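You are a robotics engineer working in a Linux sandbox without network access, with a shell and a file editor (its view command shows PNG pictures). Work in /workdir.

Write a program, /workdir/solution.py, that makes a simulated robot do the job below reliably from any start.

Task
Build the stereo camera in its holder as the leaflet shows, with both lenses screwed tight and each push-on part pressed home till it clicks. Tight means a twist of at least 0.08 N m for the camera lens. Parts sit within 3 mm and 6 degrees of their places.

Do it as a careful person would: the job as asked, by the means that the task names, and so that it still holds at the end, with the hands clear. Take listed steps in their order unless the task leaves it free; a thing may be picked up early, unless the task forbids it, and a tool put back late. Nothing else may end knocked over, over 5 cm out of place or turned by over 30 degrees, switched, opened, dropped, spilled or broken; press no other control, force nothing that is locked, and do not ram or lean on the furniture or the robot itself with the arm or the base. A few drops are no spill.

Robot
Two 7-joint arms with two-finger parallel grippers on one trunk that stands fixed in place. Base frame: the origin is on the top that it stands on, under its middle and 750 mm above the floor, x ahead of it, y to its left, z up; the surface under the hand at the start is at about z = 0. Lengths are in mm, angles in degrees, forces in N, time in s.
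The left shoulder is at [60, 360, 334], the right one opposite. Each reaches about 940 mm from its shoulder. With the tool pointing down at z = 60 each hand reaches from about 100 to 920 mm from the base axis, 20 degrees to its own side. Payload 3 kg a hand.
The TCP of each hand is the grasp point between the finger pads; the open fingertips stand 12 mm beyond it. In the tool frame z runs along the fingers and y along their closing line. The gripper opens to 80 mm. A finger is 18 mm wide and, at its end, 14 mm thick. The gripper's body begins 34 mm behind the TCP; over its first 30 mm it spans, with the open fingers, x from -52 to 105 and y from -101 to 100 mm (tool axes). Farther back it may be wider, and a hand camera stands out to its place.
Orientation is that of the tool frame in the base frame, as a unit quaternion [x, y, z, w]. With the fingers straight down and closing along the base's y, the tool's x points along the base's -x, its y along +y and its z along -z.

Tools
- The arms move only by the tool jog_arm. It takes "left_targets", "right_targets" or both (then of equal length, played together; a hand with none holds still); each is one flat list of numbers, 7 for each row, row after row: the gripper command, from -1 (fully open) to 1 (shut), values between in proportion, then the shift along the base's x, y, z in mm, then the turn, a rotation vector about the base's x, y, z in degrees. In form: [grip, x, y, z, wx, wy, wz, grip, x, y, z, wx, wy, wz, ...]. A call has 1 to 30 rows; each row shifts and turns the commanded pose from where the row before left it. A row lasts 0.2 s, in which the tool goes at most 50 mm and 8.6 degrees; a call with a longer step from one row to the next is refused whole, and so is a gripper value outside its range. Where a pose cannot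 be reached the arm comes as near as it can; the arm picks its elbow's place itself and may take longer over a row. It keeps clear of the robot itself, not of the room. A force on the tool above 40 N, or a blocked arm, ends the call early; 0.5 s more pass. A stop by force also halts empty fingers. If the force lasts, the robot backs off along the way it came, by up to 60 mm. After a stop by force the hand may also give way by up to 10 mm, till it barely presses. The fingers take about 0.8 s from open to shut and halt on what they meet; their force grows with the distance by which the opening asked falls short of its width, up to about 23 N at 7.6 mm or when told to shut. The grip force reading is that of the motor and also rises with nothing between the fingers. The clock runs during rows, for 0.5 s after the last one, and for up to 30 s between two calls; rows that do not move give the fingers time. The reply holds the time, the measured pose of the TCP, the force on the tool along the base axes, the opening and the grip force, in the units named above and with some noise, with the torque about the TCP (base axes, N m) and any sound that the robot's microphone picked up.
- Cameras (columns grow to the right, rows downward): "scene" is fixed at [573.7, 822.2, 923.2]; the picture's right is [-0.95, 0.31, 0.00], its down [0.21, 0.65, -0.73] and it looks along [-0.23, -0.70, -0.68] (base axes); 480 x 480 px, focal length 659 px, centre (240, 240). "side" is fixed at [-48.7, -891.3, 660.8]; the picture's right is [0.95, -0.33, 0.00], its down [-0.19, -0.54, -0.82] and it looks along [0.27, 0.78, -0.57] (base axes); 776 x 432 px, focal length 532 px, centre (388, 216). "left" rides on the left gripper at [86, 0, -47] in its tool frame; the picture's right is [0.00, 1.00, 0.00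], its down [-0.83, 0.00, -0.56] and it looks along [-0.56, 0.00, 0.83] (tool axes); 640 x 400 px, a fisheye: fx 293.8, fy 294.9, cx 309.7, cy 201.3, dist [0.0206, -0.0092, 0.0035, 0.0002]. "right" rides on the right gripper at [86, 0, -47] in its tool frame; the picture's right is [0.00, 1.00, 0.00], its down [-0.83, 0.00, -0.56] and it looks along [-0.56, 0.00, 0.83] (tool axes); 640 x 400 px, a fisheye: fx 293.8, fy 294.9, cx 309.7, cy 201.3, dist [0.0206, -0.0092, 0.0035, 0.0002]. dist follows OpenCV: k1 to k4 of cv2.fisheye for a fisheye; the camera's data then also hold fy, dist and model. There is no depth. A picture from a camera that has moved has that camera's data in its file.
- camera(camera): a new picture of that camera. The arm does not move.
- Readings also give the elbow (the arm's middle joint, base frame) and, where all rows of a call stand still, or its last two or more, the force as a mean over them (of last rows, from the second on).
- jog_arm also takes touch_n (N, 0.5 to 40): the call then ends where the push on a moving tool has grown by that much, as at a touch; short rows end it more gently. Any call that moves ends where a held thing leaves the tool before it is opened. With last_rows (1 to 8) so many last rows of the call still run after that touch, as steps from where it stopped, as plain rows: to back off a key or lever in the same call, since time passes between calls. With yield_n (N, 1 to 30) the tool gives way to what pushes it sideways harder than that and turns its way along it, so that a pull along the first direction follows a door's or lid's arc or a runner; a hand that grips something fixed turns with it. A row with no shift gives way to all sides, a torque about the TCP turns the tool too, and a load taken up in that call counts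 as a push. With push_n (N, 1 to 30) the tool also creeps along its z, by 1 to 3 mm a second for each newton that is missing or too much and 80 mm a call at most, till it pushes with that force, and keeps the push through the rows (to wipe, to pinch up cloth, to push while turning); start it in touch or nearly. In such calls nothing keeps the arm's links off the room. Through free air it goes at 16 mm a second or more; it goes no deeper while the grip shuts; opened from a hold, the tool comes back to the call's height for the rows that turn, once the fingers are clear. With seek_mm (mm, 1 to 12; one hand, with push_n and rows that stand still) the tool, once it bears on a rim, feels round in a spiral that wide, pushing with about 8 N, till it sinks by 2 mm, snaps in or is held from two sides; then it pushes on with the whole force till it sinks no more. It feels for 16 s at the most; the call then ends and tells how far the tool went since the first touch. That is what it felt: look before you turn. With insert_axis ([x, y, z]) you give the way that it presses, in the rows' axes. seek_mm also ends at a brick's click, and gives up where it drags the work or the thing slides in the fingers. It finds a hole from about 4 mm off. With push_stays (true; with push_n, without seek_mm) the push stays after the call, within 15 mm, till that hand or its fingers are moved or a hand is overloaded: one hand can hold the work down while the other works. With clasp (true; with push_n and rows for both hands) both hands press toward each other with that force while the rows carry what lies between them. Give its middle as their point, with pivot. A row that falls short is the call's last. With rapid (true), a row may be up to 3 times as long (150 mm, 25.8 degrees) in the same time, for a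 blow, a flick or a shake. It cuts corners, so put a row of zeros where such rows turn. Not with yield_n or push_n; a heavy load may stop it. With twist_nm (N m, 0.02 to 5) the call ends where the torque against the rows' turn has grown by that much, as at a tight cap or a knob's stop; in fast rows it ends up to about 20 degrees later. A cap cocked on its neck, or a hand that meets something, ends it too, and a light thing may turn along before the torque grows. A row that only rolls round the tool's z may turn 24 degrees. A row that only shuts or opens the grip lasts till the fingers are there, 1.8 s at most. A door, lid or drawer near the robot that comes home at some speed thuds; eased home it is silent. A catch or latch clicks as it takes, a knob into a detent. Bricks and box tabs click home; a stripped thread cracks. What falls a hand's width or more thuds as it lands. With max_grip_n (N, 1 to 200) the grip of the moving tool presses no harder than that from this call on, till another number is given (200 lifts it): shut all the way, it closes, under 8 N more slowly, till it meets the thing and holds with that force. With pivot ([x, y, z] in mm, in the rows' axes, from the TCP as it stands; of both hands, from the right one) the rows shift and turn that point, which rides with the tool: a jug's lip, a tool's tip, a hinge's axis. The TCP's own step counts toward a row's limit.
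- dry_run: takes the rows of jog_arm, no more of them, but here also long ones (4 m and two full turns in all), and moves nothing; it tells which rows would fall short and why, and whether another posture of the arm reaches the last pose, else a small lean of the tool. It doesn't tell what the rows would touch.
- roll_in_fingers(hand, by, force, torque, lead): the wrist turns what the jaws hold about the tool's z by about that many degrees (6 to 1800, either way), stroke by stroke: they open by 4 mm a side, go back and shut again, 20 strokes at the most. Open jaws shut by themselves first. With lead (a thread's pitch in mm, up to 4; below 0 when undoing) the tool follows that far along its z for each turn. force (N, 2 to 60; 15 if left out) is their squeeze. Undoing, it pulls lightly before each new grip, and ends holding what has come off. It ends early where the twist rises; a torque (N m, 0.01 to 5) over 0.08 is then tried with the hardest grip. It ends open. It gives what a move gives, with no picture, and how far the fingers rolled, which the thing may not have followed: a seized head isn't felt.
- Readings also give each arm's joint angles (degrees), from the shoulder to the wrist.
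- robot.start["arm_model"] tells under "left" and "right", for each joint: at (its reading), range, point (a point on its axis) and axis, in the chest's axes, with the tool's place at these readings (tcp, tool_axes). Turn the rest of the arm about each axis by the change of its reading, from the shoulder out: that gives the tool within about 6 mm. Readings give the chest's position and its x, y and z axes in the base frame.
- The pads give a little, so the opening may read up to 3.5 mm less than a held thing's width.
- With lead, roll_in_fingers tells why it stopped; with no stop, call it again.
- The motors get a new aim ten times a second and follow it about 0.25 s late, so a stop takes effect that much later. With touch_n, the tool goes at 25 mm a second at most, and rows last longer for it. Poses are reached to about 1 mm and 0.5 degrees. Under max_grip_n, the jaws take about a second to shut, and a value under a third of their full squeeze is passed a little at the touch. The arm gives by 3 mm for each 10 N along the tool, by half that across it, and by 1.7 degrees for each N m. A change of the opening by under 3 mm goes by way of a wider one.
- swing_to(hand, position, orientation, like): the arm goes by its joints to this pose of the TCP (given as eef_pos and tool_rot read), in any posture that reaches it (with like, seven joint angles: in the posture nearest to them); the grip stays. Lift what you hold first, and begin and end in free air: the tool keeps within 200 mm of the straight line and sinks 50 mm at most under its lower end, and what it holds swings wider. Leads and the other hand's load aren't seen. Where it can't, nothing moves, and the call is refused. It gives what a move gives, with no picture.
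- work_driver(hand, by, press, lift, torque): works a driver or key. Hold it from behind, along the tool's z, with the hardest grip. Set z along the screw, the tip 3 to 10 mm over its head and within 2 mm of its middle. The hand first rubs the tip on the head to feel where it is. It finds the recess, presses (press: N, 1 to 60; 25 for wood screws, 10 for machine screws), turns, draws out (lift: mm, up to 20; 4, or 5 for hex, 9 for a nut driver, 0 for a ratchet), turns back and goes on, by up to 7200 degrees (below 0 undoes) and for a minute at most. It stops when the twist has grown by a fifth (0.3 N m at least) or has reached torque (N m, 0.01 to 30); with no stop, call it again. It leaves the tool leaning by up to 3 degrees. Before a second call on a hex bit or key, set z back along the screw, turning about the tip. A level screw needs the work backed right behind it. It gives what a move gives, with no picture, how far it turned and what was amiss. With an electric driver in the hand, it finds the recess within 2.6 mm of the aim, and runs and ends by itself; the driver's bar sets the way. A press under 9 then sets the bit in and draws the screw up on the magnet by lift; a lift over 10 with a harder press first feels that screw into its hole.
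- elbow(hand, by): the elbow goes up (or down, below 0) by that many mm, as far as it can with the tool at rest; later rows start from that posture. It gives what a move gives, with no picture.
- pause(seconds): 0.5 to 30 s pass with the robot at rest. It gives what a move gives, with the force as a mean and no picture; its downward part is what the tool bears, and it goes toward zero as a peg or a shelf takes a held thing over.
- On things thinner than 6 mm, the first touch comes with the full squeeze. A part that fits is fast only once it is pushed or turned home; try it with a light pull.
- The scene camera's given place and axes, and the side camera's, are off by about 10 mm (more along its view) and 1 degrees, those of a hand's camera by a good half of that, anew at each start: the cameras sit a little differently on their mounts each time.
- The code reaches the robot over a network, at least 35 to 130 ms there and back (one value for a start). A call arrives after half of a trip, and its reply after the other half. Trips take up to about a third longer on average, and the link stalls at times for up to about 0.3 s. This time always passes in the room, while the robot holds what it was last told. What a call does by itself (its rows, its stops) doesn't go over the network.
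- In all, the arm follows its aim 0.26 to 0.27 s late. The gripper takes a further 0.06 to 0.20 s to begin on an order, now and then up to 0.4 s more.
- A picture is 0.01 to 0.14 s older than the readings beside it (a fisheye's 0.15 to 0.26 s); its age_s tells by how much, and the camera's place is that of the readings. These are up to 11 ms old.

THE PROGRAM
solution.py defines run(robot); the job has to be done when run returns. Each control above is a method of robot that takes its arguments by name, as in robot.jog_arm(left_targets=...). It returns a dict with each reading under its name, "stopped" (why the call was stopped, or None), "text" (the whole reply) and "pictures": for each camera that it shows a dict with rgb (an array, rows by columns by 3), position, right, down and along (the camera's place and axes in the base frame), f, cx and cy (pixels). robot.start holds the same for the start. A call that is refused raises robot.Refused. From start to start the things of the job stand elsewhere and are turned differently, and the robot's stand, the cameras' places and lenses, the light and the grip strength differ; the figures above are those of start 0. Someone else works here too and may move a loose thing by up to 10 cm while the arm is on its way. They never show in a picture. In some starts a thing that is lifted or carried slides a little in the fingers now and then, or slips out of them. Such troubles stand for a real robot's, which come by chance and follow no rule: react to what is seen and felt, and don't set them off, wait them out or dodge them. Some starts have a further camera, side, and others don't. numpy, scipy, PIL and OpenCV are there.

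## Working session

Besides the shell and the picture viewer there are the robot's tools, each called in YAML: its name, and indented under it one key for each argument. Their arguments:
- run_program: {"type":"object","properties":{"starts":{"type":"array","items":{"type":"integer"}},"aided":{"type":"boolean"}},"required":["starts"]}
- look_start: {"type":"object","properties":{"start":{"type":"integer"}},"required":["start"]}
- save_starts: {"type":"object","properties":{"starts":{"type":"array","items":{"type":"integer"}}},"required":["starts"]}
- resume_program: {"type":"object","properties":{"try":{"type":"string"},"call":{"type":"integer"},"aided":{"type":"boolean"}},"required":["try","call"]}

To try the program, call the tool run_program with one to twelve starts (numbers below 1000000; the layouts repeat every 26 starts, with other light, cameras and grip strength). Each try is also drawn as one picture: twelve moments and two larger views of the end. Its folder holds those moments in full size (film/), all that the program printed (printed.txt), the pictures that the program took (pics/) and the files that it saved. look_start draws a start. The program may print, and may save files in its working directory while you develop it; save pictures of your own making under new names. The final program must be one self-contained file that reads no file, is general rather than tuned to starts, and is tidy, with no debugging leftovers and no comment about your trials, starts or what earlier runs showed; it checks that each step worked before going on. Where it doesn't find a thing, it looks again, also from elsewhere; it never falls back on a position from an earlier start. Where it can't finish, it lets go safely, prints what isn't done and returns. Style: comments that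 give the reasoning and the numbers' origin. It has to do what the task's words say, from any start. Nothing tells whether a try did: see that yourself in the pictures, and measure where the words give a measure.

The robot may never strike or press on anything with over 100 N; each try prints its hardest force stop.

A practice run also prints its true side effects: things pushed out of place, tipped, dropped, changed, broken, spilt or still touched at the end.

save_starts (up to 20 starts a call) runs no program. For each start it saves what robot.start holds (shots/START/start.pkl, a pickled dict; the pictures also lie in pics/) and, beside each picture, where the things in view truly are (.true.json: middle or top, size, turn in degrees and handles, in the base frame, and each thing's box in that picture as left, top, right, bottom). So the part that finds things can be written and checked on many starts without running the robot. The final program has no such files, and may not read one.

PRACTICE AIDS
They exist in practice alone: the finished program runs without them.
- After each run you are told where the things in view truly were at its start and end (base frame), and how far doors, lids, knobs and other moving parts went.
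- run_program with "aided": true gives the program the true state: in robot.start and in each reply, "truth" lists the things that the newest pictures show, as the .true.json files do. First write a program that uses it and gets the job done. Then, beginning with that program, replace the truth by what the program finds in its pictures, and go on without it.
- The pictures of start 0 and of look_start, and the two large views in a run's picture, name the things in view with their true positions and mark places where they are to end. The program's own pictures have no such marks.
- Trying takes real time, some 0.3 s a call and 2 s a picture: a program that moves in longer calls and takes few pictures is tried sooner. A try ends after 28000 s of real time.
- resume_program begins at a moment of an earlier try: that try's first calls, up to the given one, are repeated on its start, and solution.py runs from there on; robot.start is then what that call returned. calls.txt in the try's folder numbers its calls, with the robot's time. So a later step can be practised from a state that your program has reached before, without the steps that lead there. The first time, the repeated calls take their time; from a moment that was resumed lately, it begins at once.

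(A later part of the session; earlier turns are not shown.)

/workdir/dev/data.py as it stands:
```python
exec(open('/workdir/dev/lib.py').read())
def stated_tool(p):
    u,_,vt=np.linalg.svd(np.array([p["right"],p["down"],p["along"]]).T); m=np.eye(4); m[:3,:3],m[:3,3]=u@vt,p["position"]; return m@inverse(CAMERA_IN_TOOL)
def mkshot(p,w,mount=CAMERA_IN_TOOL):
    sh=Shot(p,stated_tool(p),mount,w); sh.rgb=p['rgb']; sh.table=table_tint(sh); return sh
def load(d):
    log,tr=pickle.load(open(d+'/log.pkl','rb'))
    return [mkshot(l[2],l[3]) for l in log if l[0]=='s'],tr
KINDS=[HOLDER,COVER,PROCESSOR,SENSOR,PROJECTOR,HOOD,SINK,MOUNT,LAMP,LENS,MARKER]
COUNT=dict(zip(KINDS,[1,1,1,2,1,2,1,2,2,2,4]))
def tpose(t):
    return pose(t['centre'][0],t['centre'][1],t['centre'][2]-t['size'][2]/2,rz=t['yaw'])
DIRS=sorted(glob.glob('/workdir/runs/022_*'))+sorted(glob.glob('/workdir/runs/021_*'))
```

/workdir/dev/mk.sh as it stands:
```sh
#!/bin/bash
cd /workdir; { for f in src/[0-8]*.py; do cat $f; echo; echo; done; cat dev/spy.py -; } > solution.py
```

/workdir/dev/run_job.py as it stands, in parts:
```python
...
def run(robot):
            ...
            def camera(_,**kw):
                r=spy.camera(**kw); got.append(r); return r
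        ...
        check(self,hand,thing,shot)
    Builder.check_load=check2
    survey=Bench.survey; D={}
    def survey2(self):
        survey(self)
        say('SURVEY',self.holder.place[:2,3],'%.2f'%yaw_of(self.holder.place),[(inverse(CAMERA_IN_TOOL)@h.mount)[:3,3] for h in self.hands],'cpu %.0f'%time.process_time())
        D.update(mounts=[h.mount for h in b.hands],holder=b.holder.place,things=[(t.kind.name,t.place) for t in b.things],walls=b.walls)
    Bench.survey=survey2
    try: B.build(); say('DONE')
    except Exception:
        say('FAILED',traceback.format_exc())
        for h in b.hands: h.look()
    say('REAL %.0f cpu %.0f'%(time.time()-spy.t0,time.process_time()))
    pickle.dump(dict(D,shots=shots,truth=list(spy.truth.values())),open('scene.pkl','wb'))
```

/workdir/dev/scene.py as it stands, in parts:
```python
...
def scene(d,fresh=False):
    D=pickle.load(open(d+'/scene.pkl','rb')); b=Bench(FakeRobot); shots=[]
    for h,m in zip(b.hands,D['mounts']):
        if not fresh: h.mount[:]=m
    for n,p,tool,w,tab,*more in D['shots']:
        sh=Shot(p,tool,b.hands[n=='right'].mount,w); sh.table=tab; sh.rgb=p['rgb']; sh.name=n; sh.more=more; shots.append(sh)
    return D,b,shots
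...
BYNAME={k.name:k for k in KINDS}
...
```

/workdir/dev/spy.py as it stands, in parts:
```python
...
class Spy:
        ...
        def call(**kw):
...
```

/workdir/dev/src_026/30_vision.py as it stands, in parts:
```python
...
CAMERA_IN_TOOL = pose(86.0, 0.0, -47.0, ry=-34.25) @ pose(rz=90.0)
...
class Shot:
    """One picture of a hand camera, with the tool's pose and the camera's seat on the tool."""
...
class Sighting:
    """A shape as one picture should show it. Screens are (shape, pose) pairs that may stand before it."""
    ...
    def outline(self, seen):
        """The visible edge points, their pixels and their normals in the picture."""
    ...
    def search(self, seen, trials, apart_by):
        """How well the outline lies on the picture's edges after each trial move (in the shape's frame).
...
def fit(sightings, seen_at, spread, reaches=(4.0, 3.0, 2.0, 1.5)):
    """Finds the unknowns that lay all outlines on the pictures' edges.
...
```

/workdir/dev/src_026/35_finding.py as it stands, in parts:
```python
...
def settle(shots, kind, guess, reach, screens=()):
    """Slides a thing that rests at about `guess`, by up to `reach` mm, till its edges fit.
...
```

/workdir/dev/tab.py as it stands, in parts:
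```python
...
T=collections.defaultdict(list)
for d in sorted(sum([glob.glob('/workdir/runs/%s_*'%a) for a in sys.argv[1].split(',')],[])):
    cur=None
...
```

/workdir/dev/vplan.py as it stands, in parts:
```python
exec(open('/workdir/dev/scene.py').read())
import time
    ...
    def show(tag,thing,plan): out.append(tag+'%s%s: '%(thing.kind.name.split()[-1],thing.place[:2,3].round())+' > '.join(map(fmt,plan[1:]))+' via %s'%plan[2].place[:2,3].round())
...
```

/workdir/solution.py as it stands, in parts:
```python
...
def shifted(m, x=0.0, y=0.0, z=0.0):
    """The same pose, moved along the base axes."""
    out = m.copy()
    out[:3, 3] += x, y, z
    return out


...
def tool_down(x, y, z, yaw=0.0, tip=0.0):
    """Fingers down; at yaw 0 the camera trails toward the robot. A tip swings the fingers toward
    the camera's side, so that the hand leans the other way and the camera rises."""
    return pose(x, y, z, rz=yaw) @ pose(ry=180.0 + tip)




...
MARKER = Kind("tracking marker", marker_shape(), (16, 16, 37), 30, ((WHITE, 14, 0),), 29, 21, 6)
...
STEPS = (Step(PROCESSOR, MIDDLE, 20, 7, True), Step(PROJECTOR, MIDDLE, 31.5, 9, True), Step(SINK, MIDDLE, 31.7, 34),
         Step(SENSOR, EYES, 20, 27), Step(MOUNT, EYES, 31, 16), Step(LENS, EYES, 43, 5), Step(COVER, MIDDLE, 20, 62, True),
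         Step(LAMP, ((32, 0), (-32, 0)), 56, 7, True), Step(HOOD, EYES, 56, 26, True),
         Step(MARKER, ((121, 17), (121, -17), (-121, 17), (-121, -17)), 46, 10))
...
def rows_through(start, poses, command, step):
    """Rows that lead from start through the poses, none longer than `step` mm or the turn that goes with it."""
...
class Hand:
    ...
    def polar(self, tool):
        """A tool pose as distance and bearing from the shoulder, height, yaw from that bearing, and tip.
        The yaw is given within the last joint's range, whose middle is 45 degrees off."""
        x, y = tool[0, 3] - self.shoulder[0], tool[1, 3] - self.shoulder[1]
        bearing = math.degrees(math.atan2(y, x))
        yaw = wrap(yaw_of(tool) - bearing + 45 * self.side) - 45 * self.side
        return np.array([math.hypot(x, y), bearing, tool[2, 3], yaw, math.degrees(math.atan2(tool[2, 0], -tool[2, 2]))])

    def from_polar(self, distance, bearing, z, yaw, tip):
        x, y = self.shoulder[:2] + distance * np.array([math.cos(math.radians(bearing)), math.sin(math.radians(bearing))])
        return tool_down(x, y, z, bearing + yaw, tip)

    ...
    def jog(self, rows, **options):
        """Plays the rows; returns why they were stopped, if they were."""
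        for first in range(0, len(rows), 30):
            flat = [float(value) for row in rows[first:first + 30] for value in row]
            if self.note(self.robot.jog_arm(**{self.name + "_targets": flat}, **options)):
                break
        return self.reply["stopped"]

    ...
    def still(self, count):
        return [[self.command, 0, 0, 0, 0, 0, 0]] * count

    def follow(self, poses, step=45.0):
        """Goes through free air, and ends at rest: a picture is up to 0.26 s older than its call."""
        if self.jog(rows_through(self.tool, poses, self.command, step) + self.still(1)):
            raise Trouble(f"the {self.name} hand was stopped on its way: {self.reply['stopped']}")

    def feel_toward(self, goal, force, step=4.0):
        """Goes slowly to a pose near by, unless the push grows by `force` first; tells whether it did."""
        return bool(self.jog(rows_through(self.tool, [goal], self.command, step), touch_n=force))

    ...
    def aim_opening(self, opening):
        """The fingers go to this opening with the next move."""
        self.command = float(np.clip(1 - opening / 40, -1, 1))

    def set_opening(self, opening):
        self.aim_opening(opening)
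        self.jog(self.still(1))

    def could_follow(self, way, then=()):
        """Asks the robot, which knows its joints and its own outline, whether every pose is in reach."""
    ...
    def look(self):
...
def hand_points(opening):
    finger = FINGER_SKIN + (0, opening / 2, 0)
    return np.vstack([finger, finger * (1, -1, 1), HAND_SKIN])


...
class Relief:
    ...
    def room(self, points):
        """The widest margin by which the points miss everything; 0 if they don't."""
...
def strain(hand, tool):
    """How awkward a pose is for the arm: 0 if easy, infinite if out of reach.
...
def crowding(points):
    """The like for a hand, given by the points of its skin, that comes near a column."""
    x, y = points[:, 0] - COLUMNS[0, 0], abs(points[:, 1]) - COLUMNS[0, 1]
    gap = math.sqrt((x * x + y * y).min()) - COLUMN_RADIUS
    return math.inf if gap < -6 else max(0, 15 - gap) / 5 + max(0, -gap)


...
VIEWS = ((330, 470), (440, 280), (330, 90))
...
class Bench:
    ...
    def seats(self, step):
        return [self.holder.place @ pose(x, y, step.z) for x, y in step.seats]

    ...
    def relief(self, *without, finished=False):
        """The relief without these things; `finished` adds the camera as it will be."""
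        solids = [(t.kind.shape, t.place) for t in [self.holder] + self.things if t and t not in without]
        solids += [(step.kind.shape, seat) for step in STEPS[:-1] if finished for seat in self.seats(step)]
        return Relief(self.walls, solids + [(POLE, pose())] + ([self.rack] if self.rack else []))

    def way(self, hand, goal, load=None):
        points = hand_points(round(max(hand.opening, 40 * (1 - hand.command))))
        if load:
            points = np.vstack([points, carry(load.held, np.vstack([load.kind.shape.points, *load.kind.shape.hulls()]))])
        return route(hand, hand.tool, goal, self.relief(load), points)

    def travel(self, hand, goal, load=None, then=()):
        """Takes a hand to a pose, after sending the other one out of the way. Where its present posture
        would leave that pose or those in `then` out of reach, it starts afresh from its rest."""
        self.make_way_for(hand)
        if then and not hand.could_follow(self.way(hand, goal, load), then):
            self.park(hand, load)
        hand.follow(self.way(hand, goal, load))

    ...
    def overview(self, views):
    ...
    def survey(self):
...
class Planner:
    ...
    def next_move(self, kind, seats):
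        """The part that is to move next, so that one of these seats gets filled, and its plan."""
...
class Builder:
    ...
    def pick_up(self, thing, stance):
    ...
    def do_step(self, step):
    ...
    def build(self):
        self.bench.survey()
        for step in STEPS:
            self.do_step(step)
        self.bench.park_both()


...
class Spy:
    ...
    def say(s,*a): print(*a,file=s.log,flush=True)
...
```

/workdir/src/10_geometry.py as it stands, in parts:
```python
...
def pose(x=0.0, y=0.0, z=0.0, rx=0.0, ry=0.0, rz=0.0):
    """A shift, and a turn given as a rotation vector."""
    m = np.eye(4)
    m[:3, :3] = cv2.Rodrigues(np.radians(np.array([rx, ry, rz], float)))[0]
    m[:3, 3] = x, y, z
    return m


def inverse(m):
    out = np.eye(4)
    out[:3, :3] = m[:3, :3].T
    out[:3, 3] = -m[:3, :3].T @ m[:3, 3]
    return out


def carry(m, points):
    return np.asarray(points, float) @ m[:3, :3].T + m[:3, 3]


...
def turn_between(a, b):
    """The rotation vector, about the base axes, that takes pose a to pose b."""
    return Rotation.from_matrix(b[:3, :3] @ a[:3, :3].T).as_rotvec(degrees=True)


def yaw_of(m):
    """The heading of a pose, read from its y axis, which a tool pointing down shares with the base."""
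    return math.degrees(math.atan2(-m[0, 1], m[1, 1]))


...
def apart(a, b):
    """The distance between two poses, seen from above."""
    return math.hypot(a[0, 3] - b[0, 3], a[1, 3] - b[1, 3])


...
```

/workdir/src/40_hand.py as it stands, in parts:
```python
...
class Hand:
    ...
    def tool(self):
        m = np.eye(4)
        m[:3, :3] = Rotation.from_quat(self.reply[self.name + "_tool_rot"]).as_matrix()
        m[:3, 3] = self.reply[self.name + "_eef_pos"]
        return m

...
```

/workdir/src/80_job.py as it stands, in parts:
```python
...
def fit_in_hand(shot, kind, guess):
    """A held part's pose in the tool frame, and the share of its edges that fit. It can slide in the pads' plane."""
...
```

View /workdir/v/m.png

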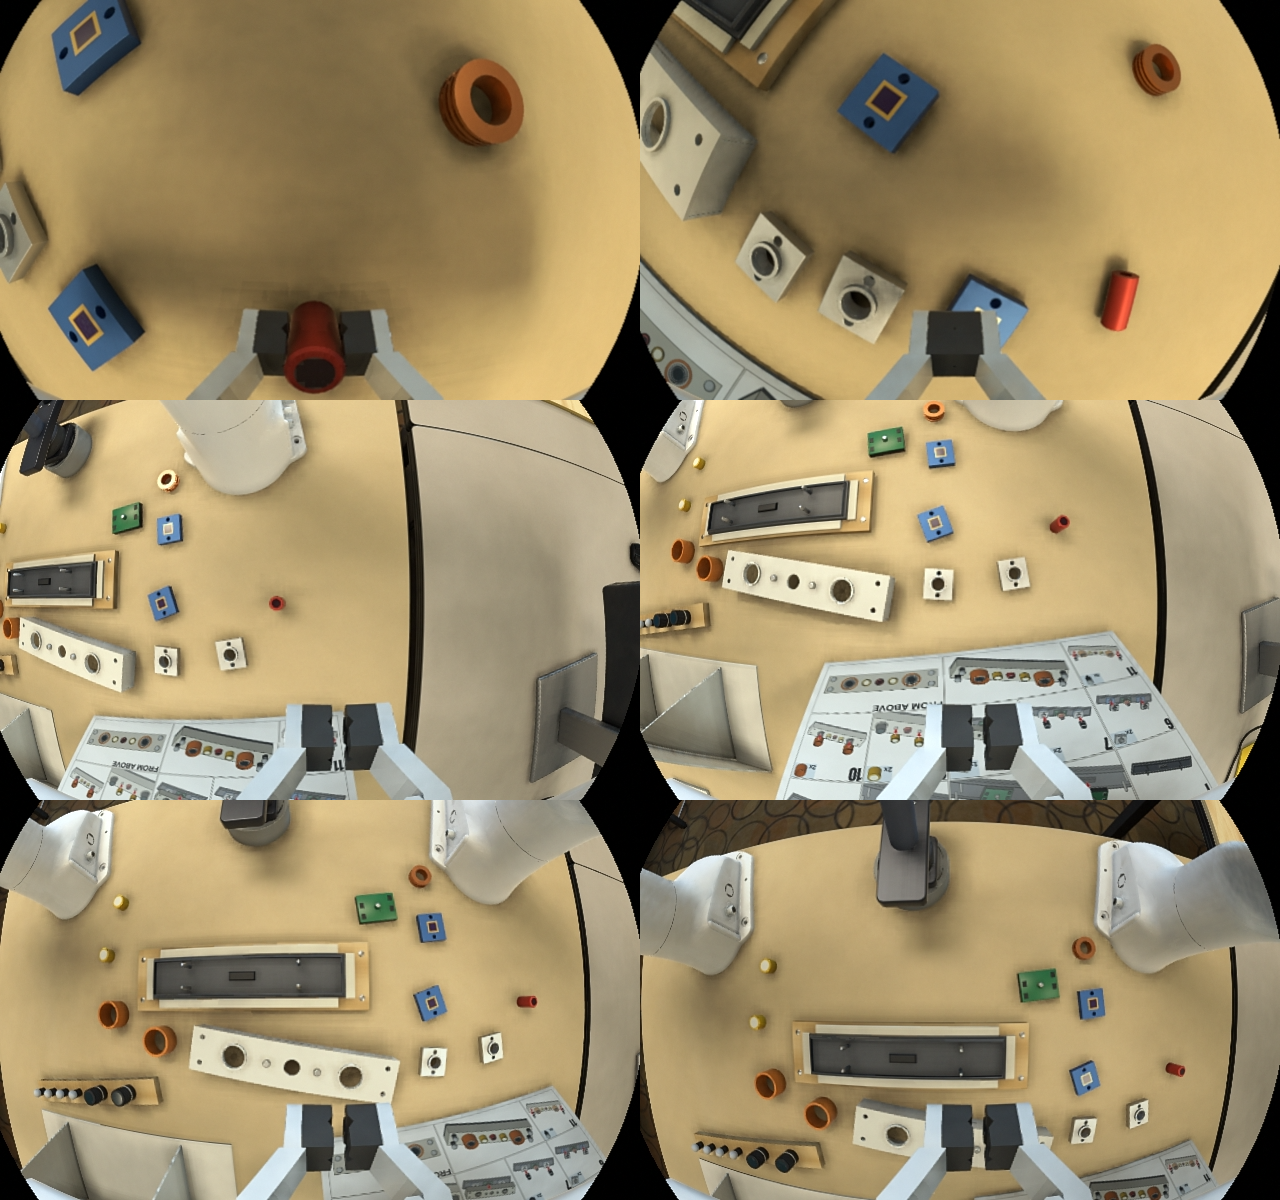

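```bash
cd /workdir && cat > dev/show.py <<'E'
# usage: show.py run call[:crop] ... ; draws believed outlines in red
exec(open('/workdir/dev/scene.py').read())
d='/workdir/runs/'+sys.argv[1]; D=pickle.load(open(d+'/scene.pkl','rb')); ims=[]
for a in sys.argv[2:]:
    c=int(a.rstrip('zn')); n,p,tool,w,tab,call,things,truth=next(s for s in D['shots'] if s[5]==c)
    sh=Shot(p,tool,D['mounts'][n=='right'] if 'mounts' in D else CAMERA_IN_TOOL,w); z=2 if 'z' in a else 1
    im=cv2.resize(p['rgb'][...,::-1],None,fx=z,fy=z,interpolation=cv2.INTER_CUBIC).copy()
    for k,P,seated,held in things if 'n' not in a else ():
        P=tool@held if held is not None else P
        for q in Sighting(sh,BYNAME[k].shape).outline(inverse(sh.camera)@P)[1]: cv2.circle(im,tuple(np.rint(q*z+(z-1)/2).astype(int)),0,(0,0,255),-1)
    if z==2: im=im[400:,320:960].copy()
    cv2.putText(im,str(c),(5,20),0,.6,(255,255,255),2); ims.append(im)
if len(ims)%2: ims.append(ims[0]*0)
cv2.imwrite('/workdir/v/m.png',np.vstack([np.hstack(ims[i:i+2]) for i in range(0,len(ims),2)]))
E
python dev/show.py 028_start99 62 67
```

```text
(no output)
```

View /workdir/v/m.png

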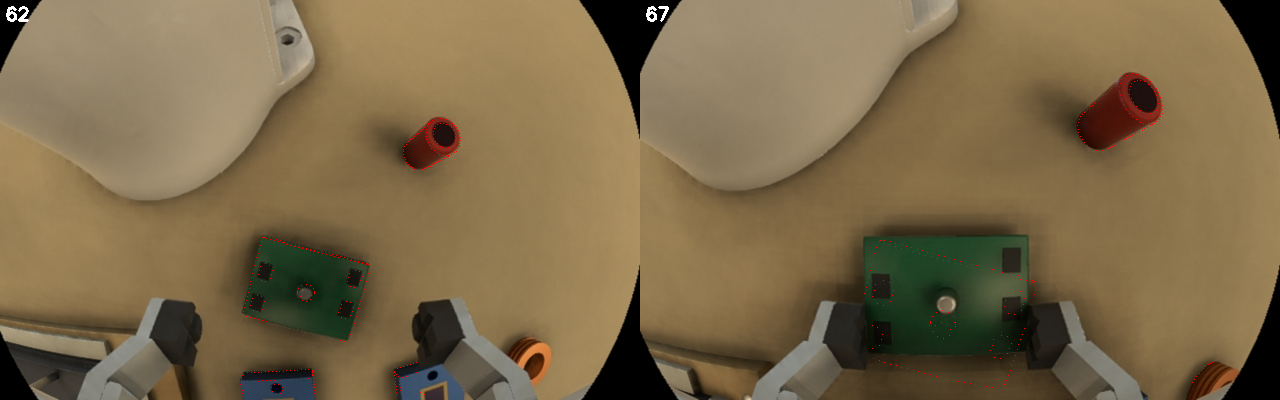

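```bash
cd /workdir && python dev/tab.py 028,026 2 | cut -c1-220 | grep -A14 "^tracking"; python dev/tab.py 028,026 9 | grep -v "^ " | cut -c1-200
```

```text
tracking marker 32 gap -0.3±0.8 off rms 1.94 max 6.7 stalls [28  1  3] seeks 3 clicks [32] | fit z 0.1±0.5 tilt max 2.7 share min 0.24
      94 r y118 t-30 s0 h29 o6 c6.2 sunk [-1.8 -3.4  1.7  2. ] refit [0.1 0.1 0.6 0.1 0.9] truth 0 fit [-0.2 -0.   0.5  0.1 -0.7] 0.88
      100 > l y25 t0 s0 h29 o10 c1.0 sunk [-1.7  1.5  6.5  2. ] refit [ 1.  -1.  -0.3 -0.2  0.9] truth [-0.5  0.1 -0.6] fit [-0.1  0.7  0.2 -2.7  0.1] 0.75
      116 3 > l y9 t0 s0 h29 o6 c1.4 sunk [-3.6 -1.7 -5.5  2. ] refit [ 0.4 -0.5  0.5 -0.1  0.4] truth [ 0.4 -0.1  0.1] fit [-0.   0.  -0.8  0.  -0.2] 0.24
processor module 12 gap 0.1±0.2 off rms 0.48 max 0.8 stalls [11  0  1] seeks 1 clicks [ 0 12] | fit z 0.4±0.5 tilt max 1.7 share min 0.86
pattern projector 11 gap 0.7±0.3 off rms 0.97 max 2.4 stalls [10  0  1] seeks 1 clicks [ 0 11] | fit z 1.2±0.7 tilt max 1.0 share min 0.86
heat sink 10 gap -0.0±0.4 off rms 1.08 max 2.2 stalls [7 0 3] seeks 3 clicks [10] | fit z 0.5±0.6 tilt max 1.7 share min 0.87
image sensor 20 gap -0.0±0.2 off rms 0.71 max 1.4 stalls [18  0  2] seeks 2 clicks [20] | fit z 0.1±0.4 tilt max 2.7 share min 0.89
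lens mount 20 gap 0.0±0.2 off rms 0.82 max 1.7 stalls [17  2  1] seeks 1 clicks [20] | fit z -0.1±0.4 tilt max 1.2 share min 0.85
camera lens 19 gap 0.1±0.1 off rms 0.72 max 1.6 stalls [17  1  1] seeks 1 clicks [19] | fit z -0.2±0.4 tilt max 1.3 share min 0.76
camera cover 9 gap 0.1±0.1 off rms 0.69 max 1.2 stalls [8 0 1] seeks 1 clicks [0 9] | fit z 0.1±0.5 tilt max 0.5 share min 0.83
work lamp 18 gap 0.1±0.7 off rms 1.23 max 4.4 stalls [ 0  0 17  0  1] seeks 18 clicks [ 0 18] | fit z 0.1±0.5 tilt max 3.5 share min 0.81
lens hood 16 gap 0.0±0.3 off rms 0.91 max 2.1 stalls [8 0 8] seeks 8 clicks [ 1 15] | fit z -0.2±0.3 tilt max 0.4 share min 0.95
tracking marker 32 gap -0.3±0.8 off rms 1.94 max 6.7 stalls [28  1  3] seeks 3 clicks [32] | fit z 0.1±0.5 tilt max 2.7 share min 0.24
```

```bash
cd /workdir && cat > dev/vslide.py <<'E'
exec(open('/workdir/dev/scene.py').read())
import glob
np.set_printoptions(suppress=True,precision=1,linewidth=200)
out=[]
for d in sorted(glob.glob('/workdir/runs/028_*')):
    D=pickle.load(open(d+'/scene.pkl','rb'))
    if 'mounts' not in D: continue
    S=D['shots']
    for i,s in enumerate(S):
        h=[t for t in s[6] if t[3] is not None]
        if not h or s[3]<3: continue
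        k=BYNAME[h[0][0]]; held=h[0][3]
        a,b=[Shot(x[1],x[2],D['mounts'][x[0]=='right'],x[3]) for x in (S[i-1],s)]
        P=b.tool@held@pose(z=k.size[2]/2); c=[t for t in s[7] or [] if t['name']==k.name]
        tr=min((np.array(t['centre'])-P[:3,3] for t in c),key=np.linalg.norm) if c else np.full(3,np.nan)
        tr=pose(rz=-yaw_of(b.tool))[:3,:3]@tr if np.linalg.norm(tr)<12 else np.full(3,np.nan)
        out.append((d[-3:],s[5],k.name,held,a,b,tr))
pickle.dump([(o[0],o[1],o[2],o[3],o[6]) for o in out],open('/tmp/sl.pkl','wb'))
for run,call,name,held,a,b,tr in out:
    k=BYNAME[name]; looked,sh0=fit_in_hand(a,k,held); down=b.tool[:3,:3].T@(0,0,-1); sg=Sighting(b,k.shape)
    sl=np.arange(-2,14.1,0.5); tri=np.array([pose(*(v*down)) for v in sl])
    s0=sl[sg.search(inverse(b.mount)@looked,inverse(looked)@tri@looked,0.5).argmax()]
    R=[]
    for st in (0,s0):
        u,share,e=fit([sg],lambda u:[inverse(b.mount)@pose(*((st+u[0])*down))@looked],[2]); R.append((st+u[0],share))
    l3,sh3=fit_in_hand(b,k,pose(*(s0*down))@looked); s3=pose(rz=-yaw_of(b.tool))[:3,:3]@b.tool[:3,:3]@(l3@inverse(looked))[:3,3]
    tip=math.degrees(math.atan2(b.tool[2,0],-b.tool[2,2]))
    if max(abs(R[0][0]),abs(R[1][0]))>0.8 or sh3>max(R[0][1],R[1][1])+.06 or np.abs(tr).max()>2 or R[0][1]<.6: print(run,call,name[-8:],'tip %.0f'%tip,'truth',tr,'pick %.2f'%sh0,'1dof %.1f %.2f | %.1f %.2f'%(*R[0],*R[1]),'3dof',s3,'%.1f %.2f'%(turn_between(looked,l3)[1],sh3))
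print(len(out))
E
python dev/vslide.py
```

```text
100 59 r module tip 0 truth [-0.7  0.2 -0.2] pick 0.78 1dof 0.2 0.64 | 0.2 0.64 3dof [-1.1  0.1  0.4] 0.4 0.75
100 572 g marker tip -30 truth [ 0.4 -0.   0.2] pick 0.63 1dof -0.1 0.43 | -0.1 0.43 3dof [2.4 0.1 0.3] 0.8 0.50
101 500 g marker tip 0 truth [ 0.4 -0.8 -0.3] pick 0.80 1dof 0.0 0.74 | 0.0 0.74 3dof [ 0.3 -0.2 -0.3] -0.6 0.84
103 160 e sensor tip 15 truth [ 0.8  0.2 -0.3] pick 0.94 1dof -0.1 0.84 | -0.1 0.85 3dof [0.  0.  0.4] 1.0 0.94
105 115 rojector tip 0 truth [nan nan nan] pick 0.29 1dof -1.5 0.04 | 13.5 0.12 3dof [  0.2  -0.  -13.8] -0.2 0.13
116 220 e sensor tip 30 truth [-1.2 -0.4 -5.2] pick 0.98 1dof 2.5 0.34 | 5.7 0.75 3dof [-0.6  0.  -5.1] -0.2 0.93
116 537 ork lamp tip -30 truth [ 0.2  0.1 -0.3] pick 0.90 1dof -0.2 1.00 | 0.8 0.52 3dof [ 3.6 -0.1 -0.9] 1.7 0.98
116 614 g marker tip -15 truth [-0.6  0.9  0.4] pick 0.66 1dof 0.1 0.82 | 0.1 0.82 3dof [ 0.2  0.2 -0.2] -0.2 0.90
t96 208 ns mount tip 0 truth [-2.   0.3 -0.2] pick 0.53 1dof 0.0 0.94 | 0.0 0.94 3dof [ 0.1 -0.1 -0.1] 0.1 0.95
t96 516 g marker tip -29 truth [4.4 0.2 0.1] pick 0.61 1dof -0.5 0.53 | -1.2 0.42 3dof [ 0.5 -0.1  0.7] 4.1 0.64
t96 592 g marker tip 0 truth [-0.3  0.3  0.1] pick 0.56 1dof 0.1 0.88 | 0.1 0.88 3dof [-1.  -0.1  0.5] -0.7 0.96
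t97 81 rojector tip -0 truth [ 1.  -0.3 -0.2] pick 0.94 1dof -0.0 0.79 | -0.0 0.79 3dof [-1.2  0.   0.9] -1.1 0.95
t97 159 e sensor tip 0 truth [ 0.7  0.5 -4.8] pick 0.92 1dof -0.5 0.19 | 4.2 0.77 3dof [ 0.2  0.  -4.6] 2.4 0.97
t97 368 ork lamp tip 0 truth [0.  0.  0.2] pick 0.60 1dof 0.4 0.78 | 0.4 0.78 3dof [-0.8 -0.1  0.1] 1.3 0.90
t97 396 ork lamp tip -15 truth [nan nan nan] pick 0.95 1dof -0.0 0.91 | -0.0 0.91 3dof [-0.5 -0.2  0.2] -0.6 1.00
t98 103 rojector tip -15 truth [ 1.1  0.4 -0. ] pick 0.91 1dof 0.0 0.82 | 0.0 0.82 3dof [-0.9 -0.   0.3] -1.1 0.91
t98 563 ens hood tip -0 truth [-2.3 -0.1  1.4] pick 0.90 1dof 0.0 0.91 | 0.0 0.91 3dof [-0.   0.1 -0. ] 0.2 0.92
t98 618 g marker tip -0 truth [ 0.6 -0.7  0.9] pick 0.88 1dof -1.4 0.95 | -1.4 0.95 3dof [ 0.4 -0.   1.2] 1.0 0.95
t98 642 g marker tip 0 truth [ 1.7  0.1 -3.6] pick 0.84 1dof 0.6 0.40 | 3.1 0.90 3dof [ 0.5  0.2 -3.4] 0.7 1.00
t98 667 g marker tip 15 truth [ 0.5 -0.2  1.2] pick 0.84 1dof -1.6 0.91 | -1.6 0.93 3dof [-0.  -0.   1.6] -0.8 0.88
t99 601 g marker tip -15 truth [ 2.3 -0.2 -0.2] pick 0.48 1dof -0.1 0.80 | -0.1 0.80 3dof [ 0.6  0.2 -0.1] -0.4 0.91
144
```

```bash
cd /workdir && cat > dev/vloc.py <<'E'
exec(open('/workdir/dev/scene.py').read())
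import glob
np.set_printoptions(suppress=True,precision=2,linewidth=200)
R=[]
for d in sorted(glob.glob('/workdir/runs/028_*')):
    D=pickle.load(open(d+'/scene.pkl','rb'))
    if 'mounts' not in D: continue
    S=D['shots']
    for i,s in enumerate(S[:-1]):
        if i<14 or s[2][2,3]>60 or s[3]<3 or any(t[3] is not None for t in s[6]): continue
        a,b=[Shot(x[1],x[2],D['mounts'][x[0]=='right'],x[3]) for x in (S[i-1],s)]
        t=min((t for t in S[i-1][6] if not t[2]),key=lambda t:apart(t[1],b.tool)); k=BYNAME[t[0]]
        if apart(t[1],b.tool)>45: continue
        c=[np.array(x['centre']) for x in (S[i-1][7] or [])+(s[7] or []) if x['name']==k.name and np.hypot(*(np.array(x['centre'])-t[1][:3,3])[:2])<5]
        if not c: continue
        scr=[(BYNAME[x[0]].shape,x[1]) for x in s[6] if apart(x[1],t[1])>8 and apart(x[1],t[1])<120]
        p1,s1=settle([a],k,t[1],6,scr); p2,s2=settle([b],k,p1,2,scr)
        ax=pose(rz=yaw_of(b.tool))[:3,0]; e=lambda P:(P[:3,3]-c[-1])[:2]@ax[:2]
        el=[np.degrees(np.arcsin((lambda v:v[2]/np.linalg.norm(v))(x.camera[:3,3]-carry(t[1],[0,0,k.face])))) for x in (a,b)]
        R.append((k.name,math.degrees(math.atan2(b.tool[2,0],-b.tool[2,2])),e(t[1]),e(p1),e(p2),s1,s2,*el))
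pickle.dump(R,open('/tmp/loc.pkl','wb'))
A=np.array([r[1:] for r in R]); names=np.array([r[0] for r in R])
def rep(tag,m):
    X=A[m]; E=X[:,1:4]; print(tag,m.sum(),'mean',E.mean(0),'rms',np.sqrt((E**2).mean(0)),'max',abs(E).max(0),'avg01 %.2f avg012 %.2f'%(np.sqrt((E[:,:2].mean(1)**2).mean()),np.sqrt((E.mean(1)**2).mean())),'el',X[:,6:].mean(0))
for lo,hi in ((-40,-20),(-20,-5),(-5,5),(5,20),(20,60)): rep('tip %d..%d'%(lo,hi),(A[:,0]>lo)&(A[:,0]<hi))
for n in set(names): rep(n[-8:],names==n)
E
python dev/vloc.py
```

```text
tip -40..-20 9 mean [ 0.03 -0.03 -0.31] rms [0.63 0.78 1.9 ] max [1.31 1.46 4.27] avg01 0.58 avg012 0.95 el [22.73 -1.45]
tip -20..-5 13 mean [ 0.34 -0.9  -1.2 ] rms [0.88 2.35 1.94] max [2.43 7.9  4.44] avg01 1.22 avg012 1.35 el [34.52 18.59]
tip -5..5 94 mean [ 0.05 -0.37 -0.39] rms [0.73 1.5  1.75] max [2.76 6.57 8.79] avg01 0.87 avg012 1.12 el [42.94 30.68]
tip 5..20 15 mean [-0.33 -0.15 -0.08] rms [0.85 0.41 0.54] max [2.1  0.88 1.22] avg01 0.59 avg012 0.54 el [58.32 44.26]
tip 20..60 20 mean [-0.21 -0.2  -0.37] rms [0.55 0.62 0.93] max [1.62 1.05 2.87] avg01 0.53 avg012 0.62 el [71.43 62.86]
ns mount 29 mean [-0.07 -0.61 -0.63] rms [0.51 2.68 2.86] max [1.05 7.9  8.79] avg01 1.42 avg012 1.84 el [40.02 35.63]
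ra cover 8 mean [-0.03 -0.12 -0.12] rms [0.37 0.47 0.58] max [0.89 0.88 0.84] avg01 0.26 avg012 0.29 el [46.97 30.55]
r module 13 mean [-0.09 -0.17 -0.02] rms [0.99 0.64 1.28] max [2.76 1.46 3.21] avg01 0.61 avg012 0.76 el [57.57 44.48]
ork lamp 9 mean [ 0.04 -0.2  -0.35] rms [0.42 0.64 0.64] max [0.86 1.29 1.24] avg01 0.39 avg012 0.44 el [36.99 16.69]
era lens 16 mean [ 0.16 -0.54 -0.56] rms [0.7  0.65 0.76] max [1.9  1.11 1.45] avg01 0.38 avg012 0.43 el [45.89 26.85]
ens hood 7 mean [-0.03 -0.61 -0.15] rms [0.62 0.84 1.02] max [0.87 1.47 2.02] avg01 0.62 avg012 0.68 el [43.89 24.33]
rojector 11 mean [-0.35 -0.21 -0.5 ] rms [0.71 0.5  0.99] max [1.62 0.82 1.85] avg01 0.48 avg012 0.55 el [54.33 40.05]
g marker 28 mean [ 0.46 -0.24 -0.46] rms [1.08 0.71 1.13] max [2.43 1.42 4.27] avg01 0.65 avg012 0.68 el [45.69 27.83]
e sensor 21 mean [-0.35 -0.38 -0.51] rms [0.54 1.46 1.61] max [1.18 6.32 6.76] avg01 0.86 avg012 1.10 el [48.76 42.46]
eat sink 9 mean [-0.08 -0.05 -0.27] rms [0.63 0.85 1.04] max [0.96 1.81 1.85] avg01 0.70 avg012 0.77 el [48.14 35.17]
```

```bash
cd /workdir && sed -i 's/        R.append((k.name/        if max(abs(e(p1)),abs(e(p2)))>2.2: print(d[-3:],S[i-1][5],s[5],k.name,np.array([e(t[1]),e(p1),e(p2),s1,s2]),np.array(el))\n        R.append((k.name/' dev/vloc.py && python dev/vloc.py | head -14; grep -B3 -A1 "locate lens mount" runs/026_start94/spy.txt | cut -c1-200 | head -12
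```

```text
100 153 161 image sensor [-0.5  -6.32 -6.76  0.    0.22] [16.43 48.83]
100 201 220 lens mount [ 0.59 -7.9  -3.48  0.    0.39] [24.7  36.06]
100 220 225 lens mount [-0.14 -1.15 -4.44  0.9   0.07] [36.06 17.63]
101 170 176 lens mount [-0.41  2.31 -0.26  0.78  0.88] [17.49 46.63]
101 194 203 lens mount [0.56 6.48 8.79 0.   0.28] [20.86 46.24]
121 80 85 processor module [1.21 1.46 3.21 0.87 0.45] [29.79  4.01]
t96 509 513 tracking marker [ 0.11 -1.3  -4.27  0.84  0.64] [19.42 -9.14]
t97 194 201 lens mount [-1.05 -6.57 -8.06  0.    0.23] [21.58 46.01]
t98 193 199 lens mount [-0.36 -5.79 -7.08  0.    0.27] [14.25 48.6 ]
t99 62 67 processor module [-0.37 -1.04 -2.87  0.88  0.15] [78.03 72.02]
t99 220 244 lens mount [ 0.25 -3.63 -0.64  0.53  0.93] [26.47 47.39]
tip -40..-20 9 mean [ 0.03 -0.03 -0.31] rms [0.63 0.78 1.9 ] max [1.31 1.46 4.27] avg01 0.58 avg012 0.95 el [22.73 -1.45]
tip -20..-5 13 mean [ 0.34 -0.9  -1.2 ] rms [0.88 2.35 1.94] max [2.43 7.9  4.44] avg01 1.22 avg012 1.35 el [34.52 18.59]
tip -5..5 94 mean [ 0.05 -0.37 -0.39] rms [0.73 1.5  1.75] max [2.76 6.57 8.79] avg01 0.87 avg012 1.12 el [42.94 30.68]
   # PLAN lens mount [377.67 195.09] l y50 t0 s0 h14 o16 c1.1 > l y70 t0 s0 h14 o10 c0.8 [ 249.71 -184.75]
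159 jog l 23 g-0.35  t301 [378.2 195.3  57.3] yaw23 tip0 F [-0.2 -0.5  0. ] w 54.3 q [ 42  10 -12 162  13   9  41] 
160 camera left
   # locate lens mount [377.67 193.09] moved [ 0. -2.] yaw -73.1 share 0.00
161 jog l 18 g0.90  t305 [330.  470.1 311.7] yaw-0 tip34 F [ 0.8 -1.2  0.7] w 3.2 q [ 20 -27 -33 143 -18  95  -2] 
--
   # PLAN lens mount [365.74 129.2 ] l y34 t0 s0 h14 o8 c2.0 > l y70 t0 s0 h14 o10 c0.8 [ 249.71 -184.75]
177 jog l 23 g-0.15  t350 [366.9 129.5  59.7] yaw-3 tip0 F [-0.3 -1.1  0. ] w 45.6 q [ 46  11  -7 158   7  11  29] 
178 camera left
   # locate lens mount [366.24 129.3 ] moved [0.5 0.1] yaw -92.9 share 0.93
179 jog l 5 g-0.15 {'touch_n': 6} t352 [365.8 130.3  38.8] yaw-3 tip0 F [-0.5  0.7 -0.8] w 45.6 q [ 46  16  -6 157  13   8  25] 
--
```

```bash
cd /workdir && python - <<'E'
s=open('dev/run_job.py').read()
s=s.replace("    try: B.build(); say('DONE')","    try: experiment(B,spy); say('DONE')")
s+='''
def experiment(B,spy):
    import os
    start=int(os.getcwd().split('start')[-1]); b=B.bench; b.survey()
    (latch if start>=138 else drops)(B,spy,np.random.default_rng(start))
def drops(B,spy,rng):
    b=B.bench; gone=set()
    for step in STEPS[:6]+STEPS[7:]+STEPS[6:7]:
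        for _ in step.seats:
            try:
                thing,plan=B.planner.next_move(step.kind,b.seats(step)[:1] if step.kind is not MARKER else b.seats(step)[_:_+1])
                pick,put=plan[1:3]; hand=pick.hand; B.pick_up(thing,pick)
                rows=rows_through(hand.tool,b.way(hand,shifted(put.tool,z=step.entry+15),thing),hand.command,45.)
                i=rng.integers(1,max(2,len(rows)-2)); hand.aim_opening(thing.width+8)
                hand.jog(rows[:i]+[[hand.command,*r[1:]] for r in rows[i:i+3]]); at=hand.tool; thing.held=None; thing.seated=True
                spy.pause(seconds=3)
                b.travel(hand,tool_down(max(at[0,3],330),at[1,3],310,0,34)); hand.aim_opening(4); hand.jog(hand.still(3)); hand.look()
                c=[t for t in spy.seen if t['name']==thing.kind.name and not any(o is not thing and o.kind is thing.kind and np.hypot(*(o.place[:2,3]-t['centre'][:2]))<5 for o in b.things)]
                say('DROP',thing.kind.name,'tip',pick.grasp.hold[0],'row',i,len(rows),'hand',at[:3,3],[(t['centre'],t['tilt'],t['yaw']) for t in c])
                if not c: thing.place=pose(-50,0,0); continue
                t=min(c,key=lambda t:np.hypot(*(at[:2,3]-t['centre'][:2]))); thing.place=pose(*t['centre'][:2],max(0,t['centre'][2]-thing.kind.size[2]/2),rz=t['yaw'])
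                if t['tilt']>8:
                    d,be=hand.polar(thing.place)[:2]
                    for yaw in (-40,40):
                        v=hand.from_polar(d,be,110,yaw,30)
                        if strain(hand,v)+crowding(carry(v,hand_points(4)))<5 and b.relief().room(carry(v,hand_points(4)))>5 and hand.could_follow(b.way(hand,v)): b.travel(hand,v); hand.look()
            except Trouble as e:
                say('TROUBLE',e)
                for t in b.things: t.held=None
                for h in b.hands: h.set_opening(70); h.follow([shifted(h.tool,z=max(0,150-h.tool[2,3]))])
    b.overview(VIEWS)
def latch(B,spy,rng):
    b=B.bench
    def heard(h): return re.findall(r'heard: ([^|\\n]*)',h.reply['text'])
    def push(h,f,tag):
        h.feel_toward(shifted(h.tool,z=-8),f,1.5); say('LATCH',tag,'push',f,heard(h),'z %.1f'%h.tool[2,3],'stopped' if h.reply['stopped'] else 'free'); return heard(h)
    def pull(h,f,tag):
        h.feel_toward(shifted(h.tool,z=2+f*.4),f,1.5); say('LATCH',tag,'pull',f,heard(h),'z %.1f'%h.tool[2,3],'stopped' if h.reply['stopped'] else 'free'); return not h.reply['stopped']
    sink=Builder.sink
    def sink2(self,hand,goal,step):
        gap=sink(self,hand,goal,step); tag=step.kind.name; say('LATCH',tag,'sunk',hand.clicks,'goal %.1f'%goal[2,3]); home=hand.tool
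        for f in (2,4,7,10,15):
            if pull(hand,f,tag) or heard(hand): break
        for f in (5,10,14):
            for _ in range(2):
                if push(hand,f,tag): break
            else: continue
            break
        popped=False
        for tilt in (1,2,3):
            hand.jog([[1,0,0,0,*(hand.tool[:3,0]*1.0)]]); say('LATCH',tag,'tilt',tilt,heard(hand))
            if heard(hand) or push(hand,14,tag): popped=True; break
        hand.jog([[1,0,0,0,*turn_between(hand.tool,home)]]); say('LATCH',tag,'level',heard(hand))
        if popped and not heard(hand):
            for lift in (0,0,2,5,10):
                if lift: hand.jog([[1,0,0,lift,0,0,0]]); say('LATCH',tag,'lift',lift,heard(hand)); hand.feel_toward(shifted(hand.tool,z=-lift),5,2.); say('LATCH',tag,'down',heard(hand))
                if heard(hand) or push(hand,10,tag): break
        pull(hand,2,tag); push(hand,5,tag)
        return gap
    Builder.sink=sink2
    for step in (STEPS[0],STEPS[1],STEPS[6],STEPS[7],STEPS[8]): B.do_step(step)
'''
open('dev/run_exp.py','w').write(s)
E
dev/mk.sh < dev/run_exp.py && python -c "import ast;ast.parse(open('/workdir/solution.py').read())"
```

```text
(no output)
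```

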